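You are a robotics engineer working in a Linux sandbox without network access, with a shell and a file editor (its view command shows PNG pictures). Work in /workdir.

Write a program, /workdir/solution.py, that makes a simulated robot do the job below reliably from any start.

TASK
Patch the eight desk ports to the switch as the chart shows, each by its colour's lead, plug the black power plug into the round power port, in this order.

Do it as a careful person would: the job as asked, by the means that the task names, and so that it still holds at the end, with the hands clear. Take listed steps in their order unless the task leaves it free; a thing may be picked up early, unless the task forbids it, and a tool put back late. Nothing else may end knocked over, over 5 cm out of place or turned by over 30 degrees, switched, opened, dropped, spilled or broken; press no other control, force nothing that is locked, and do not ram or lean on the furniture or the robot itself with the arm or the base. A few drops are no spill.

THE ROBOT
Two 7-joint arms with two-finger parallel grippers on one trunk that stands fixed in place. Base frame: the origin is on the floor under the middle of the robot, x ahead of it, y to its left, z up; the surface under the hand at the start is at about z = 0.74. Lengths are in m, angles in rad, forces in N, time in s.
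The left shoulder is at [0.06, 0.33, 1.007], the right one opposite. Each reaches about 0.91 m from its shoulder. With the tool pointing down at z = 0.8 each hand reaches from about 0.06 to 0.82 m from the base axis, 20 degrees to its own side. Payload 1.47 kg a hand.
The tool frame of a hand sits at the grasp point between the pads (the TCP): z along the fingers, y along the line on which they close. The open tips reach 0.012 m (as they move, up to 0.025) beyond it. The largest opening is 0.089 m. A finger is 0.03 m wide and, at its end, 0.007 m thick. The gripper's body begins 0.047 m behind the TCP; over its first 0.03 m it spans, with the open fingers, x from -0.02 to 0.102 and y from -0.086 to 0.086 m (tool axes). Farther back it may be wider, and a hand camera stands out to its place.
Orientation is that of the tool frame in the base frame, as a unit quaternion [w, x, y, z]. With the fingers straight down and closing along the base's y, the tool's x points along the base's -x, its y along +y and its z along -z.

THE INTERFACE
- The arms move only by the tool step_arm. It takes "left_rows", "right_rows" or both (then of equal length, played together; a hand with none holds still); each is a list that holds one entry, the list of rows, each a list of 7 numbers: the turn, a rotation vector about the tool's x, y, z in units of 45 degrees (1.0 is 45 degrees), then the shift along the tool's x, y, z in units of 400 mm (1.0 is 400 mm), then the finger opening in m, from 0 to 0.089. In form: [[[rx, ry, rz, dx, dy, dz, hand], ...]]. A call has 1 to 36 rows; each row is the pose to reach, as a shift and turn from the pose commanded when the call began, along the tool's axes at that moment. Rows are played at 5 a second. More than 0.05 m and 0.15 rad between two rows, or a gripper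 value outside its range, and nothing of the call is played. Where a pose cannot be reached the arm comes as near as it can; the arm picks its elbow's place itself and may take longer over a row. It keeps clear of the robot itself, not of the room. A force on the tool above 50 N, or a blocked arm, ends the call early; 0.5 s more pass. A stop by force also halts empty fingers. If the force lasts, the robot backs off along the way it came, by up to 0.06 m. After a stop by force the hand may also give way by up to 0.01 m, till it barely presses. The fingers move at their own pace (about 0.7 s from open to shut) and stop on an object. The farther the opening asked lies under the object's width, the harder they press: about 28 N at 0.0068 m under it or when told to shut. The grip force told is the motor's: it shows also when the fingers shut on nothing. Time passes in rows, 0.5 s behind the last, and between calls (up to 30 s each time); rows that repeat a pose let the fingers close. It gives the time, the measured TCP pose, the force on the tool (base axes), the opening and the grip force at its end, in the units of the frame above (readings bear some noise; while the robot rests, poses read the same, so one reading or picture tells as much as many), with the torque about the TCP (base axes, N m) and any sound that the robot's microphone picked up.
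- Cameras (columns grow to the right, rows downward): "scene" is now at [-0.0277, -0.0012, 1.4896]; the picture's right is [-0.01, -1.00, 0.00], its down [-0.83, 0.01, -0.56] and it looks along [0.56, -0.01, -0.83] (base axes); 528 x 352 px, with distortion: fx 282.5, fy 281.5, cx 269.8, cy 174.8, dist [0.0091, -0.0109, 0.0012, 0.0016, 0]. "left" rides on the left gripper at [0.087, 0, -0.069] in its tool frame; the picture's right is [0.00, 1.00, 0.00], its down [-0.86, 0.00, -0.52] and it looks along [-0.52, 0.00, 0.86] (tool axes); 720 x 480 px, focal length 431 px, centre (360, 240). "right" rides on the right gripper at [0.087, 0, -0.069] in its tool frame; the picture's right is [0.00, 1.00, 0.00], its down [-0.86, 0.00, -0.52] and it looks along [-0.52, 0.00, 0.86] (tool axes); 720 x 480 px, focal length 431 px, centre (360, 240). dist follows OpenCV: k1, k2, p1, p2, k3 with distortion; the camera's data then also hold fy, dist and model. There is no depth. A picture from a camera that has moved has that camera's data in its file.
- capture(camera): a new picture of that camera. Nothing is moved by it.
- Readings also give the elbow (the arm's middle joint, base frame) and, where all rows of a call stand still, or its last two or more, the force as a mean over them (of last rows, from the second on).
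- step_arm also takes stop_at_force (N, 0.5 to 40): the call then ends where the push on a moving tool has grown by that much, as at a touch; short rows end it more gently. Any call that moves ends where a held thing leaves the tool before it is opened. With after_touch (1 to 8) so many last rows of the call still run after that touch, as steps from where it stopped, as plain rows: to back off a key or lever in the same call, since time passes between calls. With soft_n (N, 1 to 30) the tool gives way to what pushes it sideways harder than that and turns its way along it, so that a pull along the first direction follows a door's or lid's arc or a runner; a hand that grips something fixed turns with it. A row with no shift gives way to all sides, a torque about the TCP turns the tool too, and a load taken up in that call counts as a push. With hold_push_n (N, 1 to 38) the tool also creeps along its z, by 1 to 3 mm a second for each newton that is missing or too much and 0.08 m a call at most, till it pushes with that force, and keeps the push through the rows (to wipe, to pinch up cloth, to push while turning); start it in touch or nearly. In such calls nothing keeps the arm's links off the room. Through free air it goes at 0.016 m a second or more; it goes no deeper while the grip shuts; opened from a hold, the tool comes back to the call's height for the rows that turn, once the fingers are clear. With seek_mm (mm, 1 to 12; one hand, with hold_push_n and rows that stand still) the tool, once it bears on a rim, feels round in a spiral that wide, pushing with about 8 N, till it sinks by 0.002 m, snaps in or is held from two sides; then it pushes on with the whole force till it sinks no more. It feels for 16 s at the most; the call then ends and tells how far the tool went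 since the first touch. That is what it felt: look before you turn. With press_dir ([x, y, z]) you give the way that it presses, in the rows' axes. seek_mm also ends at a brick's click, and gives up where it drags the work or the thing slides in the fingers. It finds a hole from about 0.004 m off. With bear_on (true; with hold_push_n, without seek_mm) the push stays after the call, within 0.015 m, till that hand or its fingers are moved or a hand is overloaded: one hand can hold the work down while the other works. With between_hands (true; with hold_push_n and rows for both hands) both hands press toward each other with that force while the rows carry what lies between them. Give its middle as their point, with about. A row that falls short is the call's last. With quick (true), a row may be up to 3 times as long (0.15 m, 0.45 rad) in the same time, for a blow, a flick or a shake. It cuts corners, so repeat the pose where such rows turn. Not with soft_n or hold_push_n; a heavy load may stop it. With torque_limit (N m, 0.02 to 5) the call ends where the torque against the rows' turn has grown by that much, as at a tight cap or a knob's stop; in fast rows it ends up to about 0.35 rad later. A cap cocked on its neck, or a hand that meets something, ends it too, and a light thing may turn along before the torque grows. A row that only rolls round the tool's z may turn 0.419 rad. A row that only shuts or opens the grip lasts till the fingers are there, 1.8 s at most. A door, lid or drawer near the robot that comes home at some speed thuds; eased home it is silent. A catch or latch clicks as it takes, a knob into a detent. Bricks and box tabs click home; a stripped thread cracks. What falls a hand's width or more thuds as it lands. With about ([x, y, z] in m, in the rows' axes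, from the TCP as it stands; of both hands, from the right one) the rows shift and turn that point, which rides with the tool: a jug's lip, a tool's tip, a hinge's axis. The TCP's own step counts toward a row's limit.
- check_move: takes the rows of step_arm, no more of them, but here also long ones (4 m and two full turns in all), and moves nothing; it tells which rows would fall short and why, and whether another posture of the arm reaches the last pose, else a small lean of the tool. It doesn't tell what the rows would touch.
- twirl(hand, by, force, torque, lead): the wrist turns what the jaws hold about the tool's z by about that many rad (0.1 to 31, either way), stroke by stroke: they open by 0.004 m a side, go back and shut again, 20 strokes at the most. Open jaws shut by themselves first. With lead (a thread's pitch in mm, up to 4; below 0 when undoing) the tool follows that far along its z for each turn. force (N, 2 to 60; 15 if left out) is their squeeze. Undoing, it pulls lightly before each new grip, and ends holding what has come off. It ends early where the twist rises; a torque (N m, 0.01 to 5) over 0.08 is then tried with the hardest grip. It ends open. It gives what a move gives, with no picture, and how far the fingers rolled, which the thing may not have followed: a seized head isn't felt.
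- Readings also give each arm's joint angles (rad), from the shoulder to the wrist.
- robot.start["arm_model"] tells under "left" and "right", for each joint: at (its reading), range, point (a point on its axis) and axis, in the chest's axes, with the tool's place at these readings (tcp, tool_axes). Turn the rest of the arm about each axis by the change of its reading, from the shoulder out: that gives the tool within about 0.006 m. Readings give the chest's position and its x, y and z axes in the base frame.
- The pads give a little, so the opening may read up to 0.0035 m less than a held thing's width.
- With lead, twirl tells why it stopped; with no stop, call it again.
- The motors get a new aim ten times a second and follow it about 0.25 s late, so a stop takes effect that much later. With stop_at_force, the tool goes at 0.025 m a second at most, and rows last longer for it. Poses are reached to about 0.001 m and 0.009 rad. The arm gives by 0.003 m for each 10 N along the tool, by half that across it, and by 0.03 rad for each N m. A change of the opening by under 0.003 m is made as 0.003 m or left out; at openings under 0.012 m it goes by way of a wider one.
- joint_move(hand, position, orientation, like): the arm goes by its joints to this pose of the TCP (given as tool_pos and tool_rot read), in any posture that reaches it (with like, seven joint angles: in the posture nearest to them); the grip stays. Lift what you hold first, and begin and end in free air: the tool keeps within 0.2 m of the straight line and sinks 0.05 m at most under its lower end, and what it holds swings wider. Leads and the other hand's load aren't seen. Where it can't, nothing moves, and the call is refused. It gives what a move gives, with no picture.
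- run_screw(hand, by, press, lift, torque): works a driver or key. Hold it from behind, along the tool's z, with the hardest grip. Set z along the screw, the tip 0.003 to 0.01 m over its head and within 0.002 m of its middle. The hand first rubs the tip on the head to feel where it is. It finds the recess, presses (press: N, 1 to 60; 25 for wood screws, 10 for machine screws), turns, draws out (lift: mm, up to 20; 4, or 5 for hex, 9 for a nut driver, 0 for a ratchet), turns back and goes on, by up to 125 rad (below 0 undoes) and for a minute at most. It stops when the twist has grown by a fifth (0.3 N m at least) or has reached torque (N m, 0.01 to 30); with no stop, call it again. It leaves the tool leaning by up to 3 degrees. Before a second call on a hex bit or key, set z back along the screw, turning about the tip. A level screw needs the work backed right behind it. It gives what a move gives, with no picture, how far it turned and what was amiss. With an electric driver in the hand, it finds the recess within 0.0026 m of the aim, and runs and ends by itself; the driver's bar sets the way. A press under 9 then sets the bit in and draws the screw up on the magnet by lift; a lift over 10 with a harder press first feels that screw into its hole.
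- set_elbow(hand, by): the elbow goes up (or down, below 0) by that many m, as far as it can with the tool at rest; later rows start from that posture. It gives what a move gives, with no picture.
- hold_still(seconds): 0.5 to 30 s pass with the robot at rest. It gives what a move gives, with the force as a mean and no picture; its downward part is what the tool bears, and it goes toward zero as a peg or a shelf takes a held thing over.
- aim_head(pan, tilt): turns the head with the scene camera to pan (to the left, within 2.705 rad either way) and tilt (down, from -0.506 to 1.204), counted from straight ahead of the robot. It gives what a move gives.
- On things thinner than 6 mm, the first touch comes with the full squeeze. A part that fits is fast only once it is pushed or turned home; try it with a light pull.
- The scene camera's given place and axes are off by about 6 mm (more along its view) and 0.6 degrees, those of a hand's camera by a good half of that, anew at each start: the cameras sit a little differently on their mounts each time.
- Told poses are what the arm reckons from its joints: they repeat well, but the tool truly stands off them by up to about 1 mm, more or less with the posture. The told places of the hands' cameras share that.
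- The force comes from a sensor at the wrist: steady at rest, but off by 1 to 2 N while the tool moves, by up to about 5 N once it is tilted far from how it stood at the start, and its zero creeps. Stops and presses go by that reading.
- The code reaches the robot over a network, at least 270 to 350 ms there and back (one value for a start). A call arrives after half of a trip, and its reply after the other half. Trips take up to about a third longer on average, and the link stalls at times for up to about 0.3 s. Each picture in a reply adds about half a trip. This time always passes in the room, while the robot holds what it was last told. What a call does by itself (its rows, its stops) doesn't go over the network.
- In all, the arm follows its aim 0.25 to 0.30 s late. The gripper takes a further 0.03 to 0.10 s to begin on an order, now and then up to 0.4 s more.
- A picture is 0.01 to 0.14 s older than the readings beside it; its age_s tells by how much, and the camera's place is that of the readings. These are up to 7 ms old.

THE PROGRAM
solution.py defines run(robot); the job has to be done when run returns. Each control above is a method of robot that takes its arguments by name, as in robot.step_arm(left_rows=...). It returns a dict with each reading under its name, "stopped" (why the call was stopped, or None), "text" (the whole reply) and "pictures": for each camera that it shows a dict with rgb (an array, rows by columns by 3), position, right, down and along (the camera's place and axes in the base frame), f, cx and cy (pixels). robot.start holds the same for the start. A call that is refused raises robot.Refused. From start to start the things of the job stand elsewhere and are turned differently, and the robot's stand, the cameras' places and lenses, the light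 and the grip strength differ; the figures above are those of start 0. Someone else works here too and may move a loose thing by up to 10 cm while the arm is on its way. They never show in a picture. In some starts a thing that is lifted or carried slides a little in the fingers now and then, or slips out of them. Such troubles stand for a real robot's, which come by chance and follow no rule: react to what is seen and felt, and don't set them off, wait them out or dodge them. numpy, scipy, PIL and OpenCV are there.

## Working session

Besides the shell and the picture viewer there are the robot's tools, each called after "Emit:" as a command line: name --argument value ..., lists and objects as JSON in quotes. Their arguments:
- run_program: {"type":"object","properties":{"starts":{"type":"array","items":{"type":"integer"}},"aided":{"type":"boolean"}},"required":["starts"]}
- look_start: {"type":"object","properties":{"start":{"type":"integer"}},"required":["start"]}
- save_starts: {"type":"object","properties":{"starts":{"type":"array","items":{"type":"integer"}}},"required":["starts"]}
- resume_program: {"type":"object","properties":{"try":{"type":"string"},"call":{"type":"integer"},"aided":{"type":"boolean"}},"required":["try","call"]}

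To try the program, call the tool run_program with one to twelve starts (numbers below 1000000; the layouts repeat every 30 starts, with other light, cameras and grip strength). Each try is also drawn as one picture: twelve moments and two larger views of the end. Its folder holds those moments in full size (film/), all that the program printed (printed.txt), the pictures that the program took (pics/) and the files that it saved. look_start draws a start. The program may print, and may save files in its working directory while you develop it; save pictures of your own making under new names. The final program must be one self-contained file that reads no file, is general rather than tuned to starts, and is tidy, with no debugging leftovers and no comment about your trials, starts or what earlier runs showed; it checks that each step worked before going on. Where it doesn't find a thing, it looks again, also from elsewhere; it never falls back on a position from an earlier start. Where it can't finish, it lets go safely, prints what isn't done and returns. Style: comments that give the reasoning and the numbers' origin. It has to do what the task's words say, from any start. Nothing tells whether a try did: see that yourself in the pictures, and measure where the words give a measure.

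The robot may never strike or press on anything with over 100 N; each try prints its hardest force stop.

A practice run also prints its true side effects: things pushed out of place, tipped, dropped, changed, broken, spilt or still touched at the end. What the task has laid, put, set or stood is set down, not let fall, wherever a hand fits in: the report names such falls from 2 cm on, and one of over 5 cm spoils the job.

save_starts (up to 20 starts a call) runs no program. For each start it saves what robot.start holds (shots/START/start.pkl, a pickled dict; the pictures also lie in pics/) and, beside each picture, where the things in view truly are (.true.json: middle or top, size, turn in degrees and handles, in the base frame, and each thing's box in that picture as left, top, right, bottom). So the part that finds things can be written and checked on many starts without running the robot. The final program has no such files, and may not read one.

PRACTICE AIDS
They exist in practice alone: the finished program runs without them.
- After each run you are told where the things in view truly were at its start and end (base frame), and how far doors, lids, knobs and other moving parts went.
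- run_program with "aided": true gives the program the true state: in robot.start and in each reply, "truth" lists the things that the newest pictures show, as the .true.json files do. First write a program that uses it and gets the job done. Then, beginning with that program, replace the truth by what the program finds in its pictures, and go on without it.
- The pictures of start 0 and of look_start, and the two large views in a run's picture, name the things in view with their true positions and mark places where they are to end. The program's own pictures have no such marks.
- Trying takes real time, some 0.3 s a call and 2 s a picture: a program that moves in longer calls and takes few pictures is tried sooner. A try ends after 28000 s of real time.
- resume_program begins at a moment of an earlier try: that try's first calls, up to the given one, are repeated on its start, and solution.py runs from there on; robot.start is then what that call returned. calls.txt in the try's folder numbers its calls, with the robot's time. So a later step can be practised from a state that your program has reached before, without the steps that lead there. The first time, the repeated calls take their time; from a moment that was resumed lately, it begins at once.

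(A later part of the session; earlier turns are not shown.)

Emit:
run_program --starts '[34,47,20,26]'

```text
start 34: the program ran to its end; ended at 70 s after 47 calls; force stops 0; side effects: none; picture: runs/010_start34/film.png
truly, at the start (base frame, m): red patch lead middle [0.507, 0.151, 0.743]; red plug middle [0.63, 0.14, 0.746], turned -103.0 degrees; red plug middle [0.623, 0.108, 0.746], turned -103.0 degrees; yellow patch lead middle [0.361, 0.033, 0.743]; yellow plug middle [0.484, 0.037, 0.746], turned -96.0 degrees; yellow plug middle [0.48, 0.004, 0.746], turned -96.0 degrees; green patch lead middle [0.467, 0.257, 0.743]; green plug middle [0.588, 0.23, 0.746], turned -111.0 degrees; green plug middle [0.576, 0.199, 0.746], turned -111.0 degrees; blue patch lead middle [0.581, 0.023, 0.743]; blue plug middle [0.678, 0.033, 0.746], turned -55.0 degrees; blue plug middle [0.697, 0.006, 0.746], turned -55.0 degrees; orange patch lead middle [0.325, -0.53, 0.742]; orange plug middle [0.436, -0.478, 0.746], turned -72.0 degrees; orange plug middle [0.446, -0.509, 0.746], turned -72.0 degrees; purple patch lead middle [0.5, -0.719, 0.743]
truly, at the end (base frame, m): red patch lead middle [0.507, 0.151, 0.743]; red plug middle [0.63, 0.14, 0.746], turned -103.0 degrees; red plug middle [0.623, 0.108, 0.746], turned -103.0 degrees; yellow patch lead middle [0.361, 0.033, 0.743]; yellow plug middle [0.484, 0.037, 0.746], turned -96.0 degrees; yellow plug middle [0.48, 0.004, 0.746], turned -96.0 degrees; green patch lead middle [0.467, 0.257, 0.743]; green plug middle [0.588, 0.23, 0.746], turned -111.0 degrees; green plug middle [0.576, 0.199, 0.746], turned -111.0 degrees; blue patch lead middle [0.581, 0.023, 0.743]; blue plug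 middle [0.678, 0.033, 0.746], turned -55.0 degrees; blue plug middle [0.697, 0.006, 0.746], turned -55.0 degrees; orange patch lead middle [0.325, -0.53, 0.742]; orange plug middle [0.436, -0.478, 0.746], turned -72.0 degrees; orange plug middle [0.446, -0.509, 0.746], turned -72.0 degrees; purple patch lead middle [0.5, -0.719, 0.743]
ss=1.3/0.003 F=[0.4, 0.3, -0.1] w=0.0889 q=[-0.21, -0.73, 1.08, 2.66, -0.09, 0.29, -2.12]  
    l t=40.1 p=[0.3603, 0.4203, 1.0184, 0.4953, -0.001, -0.0039] miss=1.7/0.005 F=[0.2, 0.0, -0.3] w=0.0889 q=[-0.2, -0.57, -0.08, 2.41, -0.04, 1.3, -2.9]  
    r t=42.6 p=[0.3673, -0.2094, 0.9397, 0.0022, 0.4497, -0.0005] miss=1.3/0.002 F=[-0.1, 0.0, 0.0] w=0.0889 q=[-0.56, -1.34, 0.99, 2.82, 1.09, 1.09, 2.81]  
0.9000934725913883 [ 0.498 -0.183  0.74 ]
(np.float64(0.18449507242035812), np.float64(0.4123898304083658))
    r t=45.1 p=[0.4285, -0.233, 0.8595, 0.0002, 0.5923, 0.0062] miss=0.7/0.008 F=[0.3, -0.2, 0.0] w=0.0889 q=[-0.43, -0.33, 1.08, 2.85, 1.24, -0.07, 2.58]  
(np.float64(0.3045260070350101), np.float64(0.9957999835103583))
    r t=48.3 p=[0.4436, -0.2413, 0.8514, -0.5228, 0.3011, -0.0068] miss=5.3/0.177 F=[0.1, 0.0, -0.2] w=0.0889 q=[-1.24, -1.84, 1.33, 2.54, 1.55, 1.63, 3.06]  
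(np.float64(0.3374620349084608), np.float64(1.4169078550213843))
    r t=49.9 p=[0.4434, -0.2413, 0.8516, -0.5211, 0.3006, -0.0051] miss=44.6/0.779 F=[0.1, -0.1, -0.1] w=0.0889 q=[-1.24, -1.87, 1.32, 2.54, 1.56, 1.66, 3.06]  
(np.float64(0.3334906578705336), np.float64(0.2145729105966428))
    r t=52.7 p=[0.4585, -0.2434, 0.8505, -0.0, 0.002, 0.004] miss=0.6/0.004 F=[-0.1, 0.0, 0.0] w=0.0889 q=[-1.5, -1.49, 1.34, 2.31, 1.36, 1.69, 2.44]  
    r t=54.0 p=[0.458, -0.2435, 0.7942, -0.002, -0.008, -0.004] miss=0.9/0.008 F=[0.2, -0.1, -0.1] w=0.0889 q=[-1.49, -1.54, 1.48, 2.34, 1.48, 1.61, 2.45]  
(np.float64(0.43871796869462604), np.float64(0.15388748332539676))
    r t=55.7 p=[0.4574, -0.243, 0.8608, -0.002, 0.008, -0.002] miss=1.2/0.008 F=[0.0, -0.1, 0.0] w=0.0889 q=[-1.5, -1.5, 1.31, 2.31, 1.34, 1.7, 2.45]  
    r t=57.2 p=[0.5592, -0.2526, 0.8542, -0.002, -0.006, 0.002] miss=1.2/0.006 F=[0.4, -0.3, 0.1] w=0.0889 q=[-1.83, -1.45, 1.41, 1.94, 1.39, 1.68, 2.49]  
    r t=60.6 p=[0.4601, -0.4332, 0.9394, -0.3458, 0.0039, 0.0007] miss=1.0/0.007 F=[0.0, 0.0, 0.2] w=0.0889 q=[-2.0, -1.35, 1.17, 2.18, 1.16, 1.75, 2.36]  
    r t=63.0 p=[0.4592, -0.6033, 0.9397, -0.7023, -0.0044, 0.0005] miss=1.0/0.004 F=[-0.4, -0.6, -0.5] w=0.0889 q=[-2.52, -1.25, 1.3, 1.93, 1.17, 1.7, 2.46]  
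    r t=65.3 p=[0.5801, -0.4821, 0.9401, -0.3885, -0.0012, -0.0043] miss=0.8/0.004 F=[0.4, 0.2, 0.1] w=0.0889 q=[-2.38, -1.25, 1.37, 1.69, 1.22, 1.72, 2.54]  
    r t=68.9 p=[0.359, -0.4215, 1.0191, -0.4992, 0.001, 0.0044] miss=2.0/0.004 F=[0.3, 0.0, 0.0] w=0.0889 q=[-1.88, -1.35, 0.84, 2.31, 0.88, 1.91, 2.39]

start 47: the program ran to its end; ended at 66 s after 44 calls; force stops 0; side effects: none; picture: runs/010_start47/film.png
truly, at the start (base frame, m): red patch lead middle [0.675, 0.484, 0.744]; yellow patch lead middle [0.42, 0.397, 0.741]; yellow plug middle [0.538, 0.433, 0.746], turned -80.0 degrees; yellow plug middle [0.544, 0.401, 0.746], turned -80.0 degrees; green patch lead middle [0.515, 0.655, 0.743]; green plug middle [0.638, 0.646, 0.746], turned -102.0 degrees; green plug middle [0.631, 0.614, 0.746], turned -102.0 degrees; blue patch lead middle [0.645, 0.491, 0.744]; blue plug middle [0.764, 0.465, 0.746], turned -113.0 degrees; blue plug middle [0.755, 0.43, 0.746], turned -108.0 degrees; orange patch lead middle [0.555, -0.108, 0.743]; orange plug middle [0.674, -0.075, 0.746], turned -82.0 degrees; orange plug middle [0.678, -0.108, 0.746], turned -82.0 degrees; purple patch lead middle [0.539, -0.333, 0.743]; purple plug middle [0.637, -0.259, 0.746], turned -61.0 degrees; purple plug middle [0.653, -0.288, 0.746], turned -61.0 degrees
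truly, at the end (base frame, m): red patch lead middle [0.675, 0.484, 0.744]; red plug middle [0.769, 0.564, 0.746], turned -62.0 degrees; red plug middle [0.787, 0.535, 0.746], turned -57.0 degrees; yellow patch lead middle [0.42, 0.397, 0.741]; yellow plug middle [0.538, 0.433, 0.746], turned -80.0 degrees; yellow plug middle [0.544, 0.401, 0.746], turned -80.0 degrees; green patch lead middle [0.515, 0.655, 0.743]; green plug middle [0.638, 0.646, 0.746], turned -102.0 degrees; green plug middle [0.631, 0.614, 0.746], turned -102.0 degrees; blue patch lead middle [0.645, 0.491, 0.744]; blue plug middle [0.764, 0.465, 0.746], turned -113.0 degrees; blue plug middle [0.755, 0.43, 0.746], turned -108.0 degrees; orange patch lead middle [0.555, -0.108, 0.743]; orange plug middle [0.674, -0.075, 0.746], turned -82.0 degrees; orange plug middle [0.678, -0.108, 0.746], turned -82.0 degrees; purple patch lead middle [0.539, -0.333, 0.743]
9395, 0.6365, -0.0038, -0.0051] miss=1.7/0.005 F=[0.3, -0.2, 0.1] w=0.0888 q=[1.71, -0.98, -1.7, 1.49, -0.96, 1.5, -2.51]  
    l t=31.1 p=[0.6829, 0.5129, 0.9393, 0.3865, 0.0012, 0.0059] miss=1.0/0.006 F=[0.0, -0.3, 0.3] w=0.0888 q=[2.22, -1.07, -1.81, 1.12, -1.02, 1.6, -2.61]  
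    l t=34.0 p=[0.5025, 0.4337, 0.9807, 0.3264, 0.8489, 0.0047] miss=0.8/0.005 F=[0.1, 0.2, 0.0] w=0.0888 q=[0.94, -0.99, -1.1, 2.66, -1.76, 0.81, -1.85]  
    l t=36.9 p=[0.3597, 0.4192, 1.0194, 0.5055, -0.0001, -0.0082] miss=1.0/0.008 F=[0.3, 0.1, 0.3] w=0.0888 q=[0.92, -0.99, -0.81, 2.36, -0.65, 1.58, -2.26]  
    r t=41.7 p=[0.4709, 0.1821, 0.9398, -0.0038, 0.4497, -0.0012] miss=2.5/0.004 F=[0.0, -0.3, 0.1] w=0.0888 q=[0.88, 0.49, 0.15, 1.56, -0.57, 0.93, -1.82]  
0.8375746449522412 [0.5985 0.2135 0.74  ]
(np.float64(0.5222436268765864), np.float64(1.019178111931062))
    r t=44.4 p=[0.5287, 0.1641, 0.8589, 0.0007, 0.5986, -0.0023] miss=1.3/0.002 F=[-0.4, -0.3, 0.3] w=0.0888 q=[0.9, 0.63, 0.02, 1.62, -0.82, 0.67, -1.63]  
(np.float64(0.6144795152571358), np.float64(1.5274105387926173))
    r t=47.5 p=[0.5489, 0.1532, 0.8504, -0.696, 0.1971, 0.0033] miss=0.6/0.004 F=[0.0, 0.1, -0.5] w=0.0888 q=[0.78, 0.9, 0.12, 1.06, -0.31, 1.2, -1.48]  
(np.float64(0.5980398785855183), np.float64(2.0270779620369574))
    r t=50.1 p=[0.5578, 0.1141, 0.8505, -1.2998, 0.002, 0.004] miss=1.0/0.004 F=[0.0, 0.0, 0.0] w=0.0888 q=[0.69, 0.81, 0.06, 1.2, -0.05, 1.13, -1.09]  
(np.float64(0.6194494337459977), np.float64(0.7701244021520868))
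    r t=53.6 p=[0.5585, 0.153, 0.8499, -0.002, 0.002, 0.0] miss=0.5/0.002 F=[0.2, 0.1, -0.2] w=0.0888 q=[0.62, 0.97, 0.3, 0.95, -0.26, 1.25, -2.26]  
    r t=54.8 p=[0.5582, 0.154, 0.7952, -0.004, 0.0, -0.002] miss=0.6/0.004 F=[0.0, -0.1, 0.6] w=0.0888 q=[0.62, 1.03, 0.29, 0.99, -0.28, 1.15, -2.25]  
(np.float64(0.6936901649632911), np.float64(0.6693178909157251))
    r t=57.4 p=[0.56, -0.0372, 0.94, 0.004, -0.0, 0.0] miss=1.7/0.004 F=[0.3, 0.1, 0.3] w=0.0888 q=[0.27, 0.41, 0.32, 1.61, -0.13, 1.15, -2.53]  
    r t=59.6 p=[0.5584, -0.2062, 0.9404, 0.006, 0.0, 0.002] miss=0.5/0.006 F=[0.0, -0.2, 0.0] w=0.0888 q=[0.02, 0.17, 0.24, 1.91, -0.04, 1.06, -2.87]  
    r t=61.9 p=[0.6797, -0.088, 0.9386, -0.006, -0.004, -0.002] miss=2.4/0.006 F=[0.2, -0.5, 0.0] w=0.0888 q=[0.23, 0.77, 0.25, 1.03, -0.18, 1.37, -2.68]  
    r t=65.6 p=[0.3582, -0.4191, 1.0197, -0.5011, 0.0029, 0.0049] miss=2.0/0.005 F=[-0.1, 0.3, -0.5] w=0.0888 q=[-0.21, -0.58, -0.07, 2.41, -0.03, 1.3, -2.9]

start 20: the program ran to its end; ended at 73 s after 47 calls; force stops 0; side effects: none; picture: runs/010_start20/film.png
truly, at the start (base frame, m): red patch lead middle [0.555, 0.371, 0.747]; red plug middle [0.676, 0.381, 0.746], turned -91.0 degrees; red plug middle [0.675, 0.348, 0.746], turned -91.0 degrees; yellow patch lead middle [0.406, 0.298, 0.742]; yellow plug middle [0.522, 0.339, 0.746], turned -78.0 degrees; yellow plug middle [0.529, 0.307, 0.746], turned -78.0 degrees; green patch lead middle [0.563, 0.601, 0.743]; green plug middle [0.671, 0.541, 0.746], turned -127.0 degrees; green plug middle [0.651, 0.515, 0.746], turned -127.0 degrees; blue patch lead middle [0.4, 0.426, 0.742]; blue plug middle [0.523, 0.422, 0.746], turned -100.0 degrees; blue plug middle [0.518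, 0.389, 0.746], turned -100.0 degrees; orange patch lead middle [0.416, -0.196, 0.743]; orange plug middle [0.539, -0.19, 0.746], turned -95.0 degrees; orange plug middle [0.536, -0.223, 0.746], turned -95.0 degrees; purple patch lead middle [0.507, -0.39, 0.743]
truly, at the end (base frame, m): red patch lead middle [0.555, 0.371, 0.747]; red plug middle [0.676, 0.381, 0.746], turned -91.0 degrees; red plug middle [0.675, 0.348, 0.746], turned -91.0 degrees; yellow patch lead middle [0.406, 0.298, 0.742]; yellow plug middle [0.522, 0.339, 0.746], turned -78.0 degrees; yellow plug middle [0.529, 0.307, 0.746], turned -78.0 degrees; green patch lead middle [0.563, 0.601, 0.743]; green plug middle [0.671, 0.541, 0.746], turned -127.0 degrees; green plug middle [0.651, 0.515, 0.746], turned -127.0 degrees; blue patch lead middle [0.4, 0.426, 0.742]; blue plug middle [0.523, 0.422, 0.746], turned -100.0 degrees; blue plug middle [0.518, 0.389, 0.746], turned -100.0 degrees; orange patch lead middle [0.416, -0.196, 0.743]; orange plug middle [0.539, -0.19, 0.746], turned -95.0 degrees; orange plug middle [0.536, -0.223, 0.746], turned -95.0 degrees; purple patch lead middle [0.507, -0.39, 0.743]
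7, 0.3375, 0.9796, 0.1108, 0.8442, 0.0073] miss=1.0/0.007 F=[0.8, 1.3, 4.3] w=0.0888 q=[-0.13, -0.7, 0.04, 3.0, -0.44, -0.01, -2.68]  
    l t=38.1 p=[0.36, 0.4194, 1.0199, 0.5011, 0.0043, -0.0073] miss=0.6/0.007 F=[-0.2, 0.4, -0.3] w=0.0888 q=[0.07, -0.6, -0.28, 2.41, -0.16, 1.31, -2.77]  
    r t=42.3 p=[0.4215, 0.0866, 0.939, 0.0032, 0.4497, -0.0048] miss=1.3/0.005 F=[-0.3, 0.0, -0.2] w=0.0888 q=[0.76, 0.15, 0.22, 2.04, -0.59, 0.78, -1.78]  
0.8490975893029342 [0.5515 0.115  0.74  ]
(np.float64(0.415074851240275), np.float64(0.98009389246123))
    r t=44.3 p=[0.4811, 0.0651, 0.8602, 0.0039, 0.5967, 0.0009] miss=0.5/0.004 F=[-0.4, 0.1, -0.1] w=0.0888 q=[0.76, 0.32, 0.09, 2.08, -1.02, 0.54, -1.47]  
(np.float64(0.5112327572991923), np.float64(1.473202441882309))
    r t=48.2 p=[0.4999, 0.0565, 0.8495, -0.704, 0.2003, 0.001] miss=2.2/0.004 F=[-0.1, -0.2, -0.1] w=0.0888 q=[0.63, 0.51, 0.18, 1.72, -0.36, 0.94, -1.43]  
(np.float64(0.5003832242229898), np.float64(1.9524765805440878))
    r t=51.1 p=[0.5121, 0.0142, 0.8499, -1.2998, 0.002, 0.004] miss=1.0/0.004 F=[0.0, 0.1, 0.1] w=0.0888 q=[0.52, 0.46, 0.15, 1.79, -0.09, 0.9, -1.13]  
(np.float64(0.5185435192645813), np.float64(0.7060670966526289))
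    r t=54.7 p=[0.5112, 0.0563, 0.8494, -0.004, -0.0, 0.0] miss=1.5/0.004 F=[0.1, 0.0, 0.0] w=0.0888 q=[0.41, 0.56, 0.36, 1.65, -0.23, 0.97, -2.28]  
    r t=56.7 p=[0.5119, 0.0544, 0.7953, 0.006, -0.004, 0.006] miss=0.8/0.006 F=[0.1, -0.1, -0.1] w=0.0888 q=[0.41, 0.65, 0.35, 1.69, -0.27, 0.85, -2.28]  
(np.float64(0.598503954818288), np.float64(0.597151859580594))
    r t=58.7 p=[0.5115, 0.0548, 0.861, 0.0, 0.002, -0.004] miss=1.0/0.004 F=[0.2, 0.0, 0.2] w=0.0888 q=[0.4, 0.55, 0.38, 1.64, -0.24, 1.0, -2.28]  
    r t=60.1 p=[0.6108, 0.0453, 0.8547, 0.0, -0.002, 0.002] miss=0.8/0.002 F=[-0.2, 0.1, 0.2] w=0.0888 q=[0.39, 0.83, 0.34, 1.19, -0.27, 1.16, -2.41]  
    r t=63.5 p=[0.5123, -0.1342, 0.9403, -0.002, 0.002, 0.0] miss=1.2/0.002 F=[0.1, 0.1, 0.0] w=0.0888 q=[0.07, 0.11, 0.35, 2.0, -0.04, 1.04, -2.7]  
    r t=65.8 p=[0.5112, -0.3058, 0.9397, -0.044, -0.0021, 0.004] miss=0.9/0.004 F=[0.1, 0.0, 0.1] w=0.0888 q=[-0.12, -0.03, 0.17, 2.15, 0.01, 1.02, -3.05]  
    r t=68.2 p=[0.632, -0.1845, 0.9398, -0.004, 0.0, -0.006] miss=0.7/0.006 F=[0.4, 0.2, 0.2] w=0.0888 q=[0.05, 0.44, 0.25, 1.55, -0.12, 1.17, -2.81]  
    r t=72.2 p=[0.3603, -0.422, 1.0208, -0.4992, -0.0005, 0.0019] miss=2.2/0.002 F=[0.2, 0.2, 0.3] w=0.0888 q=[-0.24, -0.56, -0.04, 2.4, -0.02, 1.31, -2.92]

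start 26: the program ran to its end; ended at 77 s after 47 calls; force stops 0; side effects: none; picture: runs/010_start26/film.png
truly, at the start (base frame, m): red patch lead middle [0.322, 0.408, 0.743]; red plug middle [0.443, 0.383, 0.746], turned -110.0 degrees; red plug middle [0.432, 0.352, 0.746], turned -110.0 degrees; yellow patch lead middle [0.472, 0.225, 0.743]; yellow plug middle [0.597, 0.217, 0.746], turned -110.0 degrees; yellow plug middle [0.585, 0.186, 0.746], turned -110.0 degrees; green patch lead middle [0.475, 0.366, 0.746]; green plug middle [0.595, 0.343, 0.746], turned -108.0 degrees; green plug middle [0.585, 0.312, 0.746], turned -108.0 degrees; blue patch lead middle [0.294, 0.314, 0.743]; blue plug middle [0.417, 0.297, 0.746], turned -106.0 degrees; blue plug middle [0.408, 0.265, 0.746], turned -106.0 degrees; orange patch lead middle [0.332, -0.27, 0.743]; orange plug middle [0.455, -0.278, 0.746], turned -101.0 degrees; orange plug middle [0.448, -0.31, 0.746], turned -101.0 degrees; purple patch lead middle [0.396, -0.445, 0.743]
truly, at the end (base frame, m): red patch lead middle [0.322, 0.408, 0.743]; red plug middle [0.443, 0.383, 0.746], turned -110.0 degrees; red plug middle [0.432, 0.352, 0.746], turned -110.0 degrees; yellow patch lead middle [0.472, 0.225, 0.743]; yellow plug middle [0.597, 0.217, 0.746], turned -110.0 degrees; yellow plug middle [0.585, 0.186, 0.746], turned -110.0 degrees; green patch lead middle [0.475, 0.366, 0.746]; green plug middle [0.595, 0.343, 0.746], turned -108.0 degrees; green plug middle [0.585, 0.312, 0.746], turned -108.0 degrees; blue patch lead middle [0.294, 0.314, 0.743]; blue plug middle [0.417, 0.297, 0.746], turned -106.0 degrees; blue plug middle [0.408, 0.265, 0.746],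 turned -106.0 degrees; orange patch lead middle [0.332, -0.27, 0.743]; orange plug middle [0.455, -0.278, 0.746], turned -101.0 degrees; orange plug middle [0.448, -0.31, 0.746], turned -101.0 degrees; purple patch lead middle [0.396, -0.445, 0.743]
095] miss=0.7/0.010 F=[0.2, -0.5, 0.1] w=0.0888 q=[1.47, -1.78, -0.35, 3.16, -1.19, 1.63, -1.77]  
    l t=43.9 p=[0.3596, 0.4196, 1.0208, 0.5055, 0.0005, 0.0019] miss=1.0/0.005 F=[0.3, -0.2, 0.2] w=0.0888 q=[1.39, -1.44, -0.82, 2.29, -0.93, 2.01, -1.9]  
    r t=47.9 p=[0.2702, -0.016, 0.9415, -0.001, 0.4458, 0.0043] miss=1.6/0.004 F=[0.6, -0.7, 0.1] w=0.0888 q=[1.3, -0.4, -0.12, 2.58, -0.61, 0.87, -1.58]  
0.8356179057016844 [0.4025 0.0165 0.74  ]
(np.float64(0.25365603577943036), np.float64(1.1213298534023273))
    r t=50.7 p=[0.3325, -0.0336, 0.8604, -0.0077, 0.603, 0.0045] miss=1.3/0.008 F=[1.4, -1.0, -0.1] w=0.0888 q=[1.1, -0.17, -0.12, 2.66, -1.11, 0.57, -1.22]  
(np.float64(0.34240949346184224), np.float64(1.5503744683859764))
    r t=53.9 p=[0.3537, -0.0442, 0.85, -0.6971, 0.1998, -0.0042] miss=0.3/0.004 F=[0.4, -0.4, -0.1] w=0.0888 q=[1.06, -0.01, -0.21, 2.43, -0.3, 0.75, -1.37]  
(np.float64(0.32761730890939067), np.float64(1.980148391839515))
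    r t=56.7 p=[0.3646, -0.0849, 0.85, -1.2998, 0.0012, -0.0016] miss=1.0/0.002 F=[0.5, -0.6, -0.1] w=0.0888 q=[0.96, -0.08, -0.28, 2.49, -0.03, 0.73, -1.14]  
(np.float64(0.34268167565233015), np.float64(0.7557151141510464))
    r t=60.3 p=[0.3623, -0.044, 0.8505, 0.002, -0.0, 0.0] miss=1.2/0.002 F=[0.3, -0.4, 0.0] w=0.0888 q=[0.99, 0.0, -0.23, 2.4, 0.0, 0.74, -2.39]  
    r t=61.6 p=[0.364, -0.0447, 0.7943, -0.002, -0.002, -0.002] miss=1.1/0.002 F=[-0.1, -0.6, -0.6] w=0.0888 q=[1.08, 0.15, -0.31, 2.44, 0.09, 0.57, -2.45]  
(np.float64(0.4244636990463189), np.float64(0.602240033111807))
    r t=63.6 p=[0.3635, -0.0439, 0.861, -0.0, 0.002, 0.002] miss=1.0/0.002 F=[0.7, -0.7, -0.6] w=0.0888 q=[1.07, -0.02, -0.31, 2.4, -0.01, 0.76, -2.38]  
    r t=65.1 p=[0.4637, -0.0518, 0.855, 0.002, 0.0, 0.002] miss=0.8/0.002 F=[0.2, -0.7, -0.5] w=0.0888 q=[0.94, 0.22, -0.35, 2.12, 0.11, 0.81, -2.62]  
    r t=67.8 p=[0.365, -0.235, 0.9397, -0.0, 0.002, 0.004] miss=1.6/0.004 F=[0.4, -0.7, -0.2] w=0.0888 q=[0.8, -0.55, -0.46, 2.58, -0.26, 1.08, -2.61]  
    r t=70.2 p=[0.3691, -0.4034, 0.9409, -0.3336, 0.002, 0.0003] miss=1.2/0.002 F=[0.5, -0.1, -0.6] w=0.0888 q=[0.52, -0.64, -0.67, 2.57, -0.42, 1.14, -2.67]  
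    r t=72.7 p=[0.4875, -0.2824, 0.939, -0.0, -0.002, -0.006] miss=1.1/0.006 F=[-0.2, -0.7, -0.6] w=0.0888 q=[0.87, -0.13, -0.73, 2.23, -0.11, 1.01, -2.94]  
    r t=76.0 p=[0.3602, -0.4196, 1.0201, -0.5055, -0.001, 0.0039] miss=0.5/0.005 F=[0.2, -0.1, -0.4] w=0.0888 q=[0.51, -0.72, -0.6, 2.39, -0.39, 1.4, -2.54]
```

```bash
cd /workdir && ls -la . src dev runs && cat src/a_head.py src/b_view.py src/c_rack.py
```

```text
.:
total 56
drwxr-xr-x  9 agent agent  4096 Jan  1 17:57 .
drwxr-xr-x 22 root  root   4096 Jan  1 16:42 ..
drwxr-xr-x  2 agent agent  4096 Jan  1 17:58 dev
-rw-r--r--  1 agent agent   620 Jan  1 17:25 mont.py
drwxr-xr-x  2 agent agent  4096 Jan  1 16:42 pics
drwxr-xr-x 13 agent agent  4096 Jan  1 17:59 runs
drwxr-xr-x 32 agent agent  4096 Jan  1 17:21 shots
-rw-r--r--  1 agent agent 12601 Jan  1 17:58 solution.py
drwxr-xr-x  2 agent agent  4096 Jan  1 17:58 src
drwxr-xr-x  3 agent agent  4096 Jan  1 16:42 start0
drwxr-xr-x  2 agent agent  4096 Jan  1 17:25 v

dev:
total 40
drwxr-xr-x 2 agent agent 4096 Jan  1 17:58 .
drwxr-xr-x 9 agent agent 4096 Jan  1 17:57 ..
-rw-r--r-- 1 agent agent 2849 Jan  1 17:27 base.py
-rw-r--r-- 1 agent agent 1989 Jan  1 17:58 c1.py
-rw-r--r-- 1 agent agent 1365 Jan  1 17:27 e1.py
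-rw-r--r-- 1 agent agent 1252 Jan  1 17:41 e2.py
-rw-r--r-- 1 agent agent 1527 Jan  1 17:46 e3.py
-rw-r--r-- 1 agent agent  701 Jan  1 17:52 e4.py
-rw-r--r-- 1 agent agent 1182 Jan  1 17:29 geo.py
-rw-r--r-- 1 agent agent  508 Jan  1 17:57 lib.py

runs:
total 52
drwxr-xr-x 13 agent agent 4096 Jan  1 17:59 .
drwxr-xr-x  9 agent agent 4096 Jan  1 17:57 ..
drwxr-xr-x  3 agent agent 4096 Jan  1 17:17 002_start1
drwxr-xr-x  4 agent agent 4096 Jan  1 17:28 004_start0
drwxr-xr-x  4 agent agent 4096 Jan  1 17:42 005_start0
drwxr-xr-x  4 agent agent 4096 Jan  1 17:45 006_start0
drwxr-xr-x  4 agent agent 4096 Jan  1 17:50 007_start0
drwxr-xr-x  4 agent agent 4096 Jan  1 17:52 008_start0
drwxr-xr-x  4 agent agent 4096 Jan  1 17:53 009_start0
drwxr-xr-x  4 agent agent 4096 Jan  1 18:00 010_start20
drwxr-xr-x  4 agent agent 4096 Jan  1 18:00 010_start26
drwxr-xr-x  4 agent agent 4096 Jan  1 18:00 010_start34
drwxr-xr-x  4 agent agent 4096 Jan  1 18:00 010_start47

src:
total 24
drwxr-xr-x 2 agent agent 4096 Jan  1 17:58 .
drwxr-xr-x 9 agent agent 4096 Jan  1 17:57 ..
-rw-r--r-- 1 agent agent 1568 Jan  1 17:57 a_head.py
-rw-r--r-- 1 agent agent 2547 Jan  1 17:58 b_view.py
-rw-r--r-- 1 agent agent 2544 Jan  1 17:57 c_rack.py
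-rw-r--r-- 1 agent agent 3953 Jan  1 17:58 g_arm.py
import itertools

import cv2
import numpy as np
from scipy import ndimage
from scipy.optimize import least_squares, linear_sum_assignment
from scipy.spatial.transform import Rotation

TABLE = 0.74
UP = np.array([0.0, 0.0, 1.0])

PITCH = 0.030
PORT_Y = (3.5 - np.arange(8)) * PITCH
SWITCH_Z, PANEL_X, PANEL_Z, POWER_Y = 0.032, 0.102, 0.086, -0.145
RACK_LEFT, RACK_RIGHT = 0.150, -0.170
SWITCH_TOP, PANEL_TOP, PANEL_DEPTH = 0.055, 0.120, 0.040


def rot(axis, angle):
    return Rotation.from_euler(axis, angle).as_matrix()


def unit(angle):
    return np.array([np.cos(angle), np.sin(angle), 0.0])


def wrap(angle):
    return (angle + np.pi) % (2 * np.pi) - np.pi


def grid(xs, ys, zs):
    return np.array(list(itertools.product(np.atleast_1d(xs), np.atleast_1d(ys), np.atleast_1d(zs))))


class Frame:
    def __init__(self, origin, axes):
        self.origin, self.axes = np.array(origin, float), np.array(axes, float)

    @classmethod
    def level(cls, x, y, z, yaw):
        return cls([x, y, z], rot("z", yaw))

    @property
    def yaw(self):
        return np.arctan2(self.axes[1, 0], self.axes[0, 0])

    def out(self, points):
        return np.asarray(points) @ self.axes.T + self.origin

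    def into(self, points):
        return (np.asarray(points) - self.origin) @ self.axes

    def __mul__(self, other):
        return Frame(self.out(other.origin), self.axes @ other.axes)

    def inverse(self):
        return Frame(-self.origin @ self.axes, self.axes.T)


def nudge(six):
    return Frame(six[:3], Rotation.from_rotvec(six[3:]).as_matrix())


class View:
    def __init__(self, picture, error=np.zeros(6), opening=None):
        self.rgb = picture["rgb"].astype(np.float32)
        axes = np.array([picture["right"], picture["down"], picture["along"]]).T
        self.told = Frame(picture["position"], Rotation.from_matrix(axes).as_matrix())
        self.pose = self.told * nudge(error)
        self.focal = np.array([picture["f"], picture.get("fy", picture["f"])])
        self.centre = np.array([picture["cx"], picture["cy"]]) - 0.5
        self.dist = picture.get("dist")
        self.log = np.log(self.rgb.mean(axis=2) + 8)
        self.free = np.ones(self.log.shape, np.float32)
        if opening is not None:
            self.mask_fingers(opening)

    def mask_fingers(self, opening):
        for side in (-1, 1):
            inner = opening / 2 - 0.003
            corners = grid([-0.018, 0.018], side * np.array([inner, inner + 0.013]), [-0.04, tip_reach(opening) + 0.003])
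            knuckle = grid([-0.018, 0.018], side * (inner + 0.035), -0.035)
            points = MOUNT.into(np.vstack([corners, knuckle]))
            hull = cv2.convexHull((points[:, :2] / points[:, 2:] * self.focal + self.centre).astype(np.int32))
            cv2.fillConvexPoly(self.free, hull, 0)
        self.free = cv2.erode(self.free, np.ones((15, 15), np.uint8))

    def project(self, points, pose=None):
        p = (pose or self.pose).into(points)
        xy = p[..., :2] / np.maximum(p[..., 2:], 1e-3)
        if self.dist is not None:
            r2 = np.minimum((xy ** 2).sum(-1, keepdims=True), 2.0)
            xy = xy * (1 + self.dist[0] * r2 + self.dist[1] * r2 ** 2)
        return xy * self.focal + self.centre

    def on_level(self, pixels, z):
        xy = (np.asarray(pixels, float) - self.centre) / self.focal
        rays = np.concatenate([xy, np.ones_like(xy[..., :1])], -1) @ self.pose.axes.T
        return self.pose.origin + rays * ((z - self.pose.origin[2]) / rays[..., 2:])


def sample(image, pixels):
    flat = np.clip(pixels.reshape(-1, 2), -10, 1e4).astype(np.float32)
    count = len(flat)
    flat = np.vstack([flat, np.zeros((-count % 1024, 2), np.float32)]).reshape(-1, 1024, 2)
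    values = cv2.remap(image, flat, None, cv2.INTER_LINEAR, borderMode=cv2.BORDER_CONSTANT)
    return values.reshape(-1, *image.shape[2:])[:count].reshape(*pixels.shape[:-1], *image.shape[2:])


def tip_reach(opening):
    return 0.025 - 0.013 * (opening / 0.089) ** 2


MOUNT = Frame([0.0866, 0.0, -0.0686], np.array([[0, 1, 0], [-0.85592, 0, -0.51711], [-0.51711, 0, 0.85592]]).T)


def match_rack(view, points, light, xs, ys, yaws, blur):
    image = cv2.GaussianBlur(view.log, (0, 0), blur)
    shifts = grid(xs, ys, TABLE)
    best = (-1.0, None)
    for yaw in yaws:
        pixels = view.project(shifts[:, None] + points @ rot("z", yaw).T)
        seen, value = sample(view.free, pixels) > 0.99, sample(image, pixels)
        count = np.maximum(seen.sum(1, keepdims=True), 1)
        a = (value - (value * seen).sum(1, keepdims=True) / count) * seen
        b = (light - (light * seen).sum(1, keepdims=True) / count) * seen
        score = (a * b).sum(1) / np.sqrt(((a * a).sum(1) + 0.01 * count[:, 0]) * (b * b).sum(1) + 1e-9)
        score *= np.minimum(1, seen.mean(1) / 0.8)
        k = score.argmax()
        if score[k] > best[0]:
            best = (score[k], Frame.level(*shifts[k], yaw))
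    return best


def rough_rack(view):
    ys = np.linspace(RACK_RIGHT + 0.012, RACK_LEFT - 0.012, 12)
    dark = np.vstack([grid([0.012, 0.05, 0.088], ys, SWITCH_TOP), grid(0, ys, 0.012)])
    ends = [RACK_RIGHT - 0.03, RACK_LEFT + 0.03]
    light = np.vstack([grid([-0.015, -0.035], ys, 0), grid(PANEL_X + 0.015, ys, PANEL_TOP), grid(PANEL_X, ys, 0.066),
                       grid(np.linspace(0.0, 0.1, 5), ends, SWITCH_TOP)])
    level = np.r_[np.zeros(len(dark)), np.ones(len(light))]
    return match_rack(view, np.vstack([dark, light]), level, np.arange(0.35, 0.80, 0.008), np.arange(-0.45, 0.45, 0.008),
                      np.arange(-0.3, 0.31, 0.06), 1.2)


def fine_rack(view, near):
    dark, light = [], []
    for y in PORT_Y:
        dark += [grid(0, y + np.array([-0.003, 0.003]), SWITCH_Z), grid(0, y + np.array([-0.015, 0.015]), SWITCH_Z),
                 grid(0, y, SWITCH_Z - 0.014), grid(PANEL_X, y + np.array([-0.003, 0.003]), PANEL_Z)]
        light += [grid(0, y + np.array([-0.009, 0.009]), SWITCH_Z), grid(0, y, SWITCH_Z + np.array([-0.007, 0.007])),
                  grid(PANEL_X, y, PANEL_Z - 0.02)]
    dark.append(grid(0, np.r_[PORT_Y[0] + np.array([0.021, 0.03, 0.039]), PORT_Y[7] - np.array([0.021, 0.03, 0.05])], SWITCH_Z))
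    dark, light = np.vstack(dark), np.vstack(light)
    level = np.r_[np.zeros(len(dark)), np.ones(len(light))]
    for span, step, turn in ((0.036, 0.002, 0.02), (0.003, 0.0005, 0.005)):
        around = np.arange(-span, span + 1e-6, step)
        score, near = match_rack(view, np.vstack([dark, light]), level, near.origin[0] + around, near.origin[1] + around,
                                 near.yaw + turn * np.arange(-4, 5), 1.0)
    return score, near
```

```bash
cd /workdir && cat src/g_arm.py dev/c1.py dev/lib.py mont.py
```

```text
DOWN = np.diag([-1.0, 1.0, -1.0])
OPEN = 0.089


def stance(point, yaw=0.0, pitch=0.0, roll=0.0):
    return np.array([*point, yaw, pitch, roll], float)


def tool_frame(pose):
    return Frame(pose[:3], rot("z", pose[3]) @ rot("y", -pose[4]) @ rot("x", pose[5]) @ DOWN)


def pose_of(frame, near_yaw):
    yaw, lean, roll = Rotation.from_matrix(frame.axes @ DOWN).as_euler("ZYX")
    return stance(frame.origin, near_yaw + wrap(yaw - near_yaw), -lean, roll)


def shifted(pose, by):
    return pose + np.r_[by, 0, 0, 0]


class Arm:
    def __init__(self, robot, name):
        self.robot, self.name = robot, name
        self.side = 1 if name == "left" else -1
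        self.shoulder = np.array([0.06, 0.33 * self.side, 1.007])
        self.reading = robot.start
        self.aim = pose_of(self.frame, 0.0)
        self.opening = min(OPEN, self.width)
        self.error = np.zeros(6)
        self.sounds = []

    @property
    def frame(self):
        w, x, y, z = self.reading[self.name + "_tool_rot"]
        return Frame(self.reading[self.name + "_tool_pos"], Rotation.from_quat([x, y, z, w]).as_matrix())

    @property
    def pose(self):
        return pose_of(self.frame, self.aim[3])

    @property
    def width(self):
        return self.reading[self.name + "_gripper_width"]

    @property
    def force(self):
        return np.array(self.reading[self.name + "_contact_force"])

    def bearing(self, pose):
        tool = tool_frame(pose)
        arm = tool.into(self.shoulder) + [0, 0, 0.247]
        stretch = np.hypot(arm[2], np.hypot(arm[0], arm[1]) - 0.076)
        level = pose[:2] - self.shoulder[:2]
        rough = pose[3] - np.arctan2(level[1], level[0])
        turn = rough + wrap(np.arctan2(arm[1], arm[0]) - rough)
        return stretch, self.side * turn

    def reaches(self, pose):
        stretch, turn = self.bearing(pose)
        return stretch < 0.635 and -0.1 < turn < 6.2

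    def rows(self, poses, opening):
        base = tool_frame(self.aim).inverse()
        moves = [base * tool_frame(p) for p in poses]
        return [[*(Rotation.from_matrix(m.axes).as_rotvec() / (np.pi / 4)).tolist(), *(m.origin / 0.4).tolist(), float(opening)]
                for m in moves]

    def play(self, poses, opening=None, **options):
        self.opening = self.opening if opening is None else opening
        for first in range(0, len(poses), 36):
            part = poses[first:first + 36]
            self.reading = self.robot.step_arm(**{self.name + "_rows": [self.rows(part, self.opening)]}, **options)
            self.aim = part[-1]
            self.sounds.append(str(self.reading.get("heard", "")))
            trace(self)
            if self.reading["stopped"]:
                self.aim = self.pose
                return False
        return True

    def path(self, ways, step, turn=0.13):
        poses, here = [], self.aim
        for way in ways:
            count = max(1, int(np.ceil(max(np.linalg.norm(way[:3] - here[:3]) / step, np.abs(way[3:] - here[3:]).sum() / turn))))
            poses += [here + (way - here) * k / count for k in range(1, count + 1)]
            here = way
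        return poses

    def move(self, *ways, step=0.04, opening=None, **options):
        self.aim = self.pose
        done = self.play(self.path(ways, step), opening, **options)
        miss = self.pose - ways[-1]
        return done and np.linalg.norm(miss[:3]) < 0.005 and np.abs(miss[3:]).max() < 0.05

    def look(self):
        return View(self.robot.capture(camera=self.name)["pictures"][self.name], self.error, self.width)


def trace(arm):  # DEBUG
    r = arm.reading  # DEBUG
    miss = arm.pose - arm.aim  # DEBUG
    print(f"    {arm.name[0]} t={r['clock']} p={arm.pose.round(4).tolist()} miss={np.linalg.norm(miss[:3]) * 1000:.1f}/{np.abs(miss[3:]).max():.3f} F={arm.force.tolist()} w={arm.width} q={np.round(r[arm.name + '_joint angles'], 2).tolist()} {r.get('heard', '')} {r['stopped'] or ''}")  # DEBUG


def run(robot):
    import pickle
    arms = [Arm(robot, "left"), Arm(robot, "right")]
    score, rack = rough_rack(View(robot.start["pictures"]["scene"]))
    print(score, rack.origin)
    data = {}
    def snap(arm, name):
        p = robot.capture(camera=arm.name)["pictures"][arm.name]
        data[arm.name[0] + name] = (p, arm.width, arm.pose)
        return View(p, opening=arm.width)
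    for arm in arms:
        arm.move(stance([0.36, arm.side * 0.42, 1.02], arm.side * 0.5))
    for arm in arms:
        s = arm.side
        arm.move(stance(rack.out([-0.13, s * 0.03, 0.20]), 0, 0.45))
        score, rack = fine_rack(snap(arm, "c0"), rack)
        print(score, rack.origin)
        for k, (p, yaw, pitch) in enumerate([([-0.07, 0.05, 0.12], 0, 0.6), ([-0.05, 0.06, 0.11], 0.7, 0.2), ([-0.04, 0.10, 0.11], 1.3, 0.0),
                                             ([-0.04, 0.06, 0.055], 0, 0), ([0.06, 0.07, 0.115], 0, 0)]):
            pose = stance(rack.out([p[0], s * p[1], p[2]]), s * yaw, pitch)
            print(arm.bearing(pose))
            if arm.reaches(pose):
                if k == 4: arm.move(stance(rack.out([-0.04, s * 0.06, 0.12])))
                if k == 3: arm.move(stance(rack.out([-0.04, s * 0.06, 0.11])))
                arm.move(pose); snap(arm, "c%d" % (k + 1))
        for k, (x, y) in enumerate([(-0.04, 0.25), (-0.04, 0.42), (0.08, 0.3)]):
            p = rack.out([x, s * y, 0.2]); yaw = s * max(0, s * np.arctan2(*(p - arm.shoulder)[1::-1]) + 0.1)
            arm.move(stance(p, yaw, 0)); snap(arm, "o%d" % k)
        if s > 0:
            arm.move(stance(rack.out([-0.10, 0.22, 0.24]), max(0, np.arctan2(*(rack.out([-0.10, 0.22, 0.24]) - arm.shoulder)[1::-1]) + 0.1), 0.85)); snap(arm, "chart")
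        arm.move(stance([0.36, arm.side * 0.42, 1.02], arm.side * 0.5))
    data["scene"] = (robot.capture(camera="scene")["pictures"]["scene"], None, None)
    data["rack"] = np.r_[rack.origin, rack.yaw]
    pickle.dump(data, open("data.pkl", "wb"))
import glob, pickle, json, sys, time
sys.path.insert(0,'/workdir')
from mont import mont
exec(''.join(open(f).read() for f in sorted(glob.glob('/workdir/src/*.py'))))
np.set_printoptions(precision=4,suppress=True,linewidth=160)
def loadpic(f):
    if f.endswith('.pkl'):
        return list(pickle.load(open(f,'rb'))['pictures'].values())[0]
    p=json.load(open(f[:-4]+'.json')); p['rgb']=cv2.imread(f)[:,:,::-1].copy(); return p
def start(s): return pickle.load(open(f'/workdir/shots/{s}/start.pkl','rb'))
import cv2, numpy as np, sys
def mont(files, cols, out, scale=1):
    ims=[cv2.imread(f) if isinstance(f,str) else f for f in files]
    ims=[cv2.resize(i,None,fx=scale,fy=scale,interpolation=cv2.INTER_CUBIC if scale>1 else cv2.INTER_AREA) for i in ims]
    h=max(i.shape[0] for i in ims); w=max(i.shape[1] for i in ims)
    rows=(len(ims)+cols-1)//cols
    M=np.zeros((rows*h,cols*w,3),np.uint8)
    for k,i in enumerate(ims):
        M[k//cols*h:k//cols*h+i.shape[0],k%cols*w:k%cols*w+i.shape[1]]=i
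    cv2.imwrite(out,M)
if __name__=='__main__':
    mont(sys.argv[4:],int(sys.argv[2]),sys.argv[1],float(sys.argv[3]))
```

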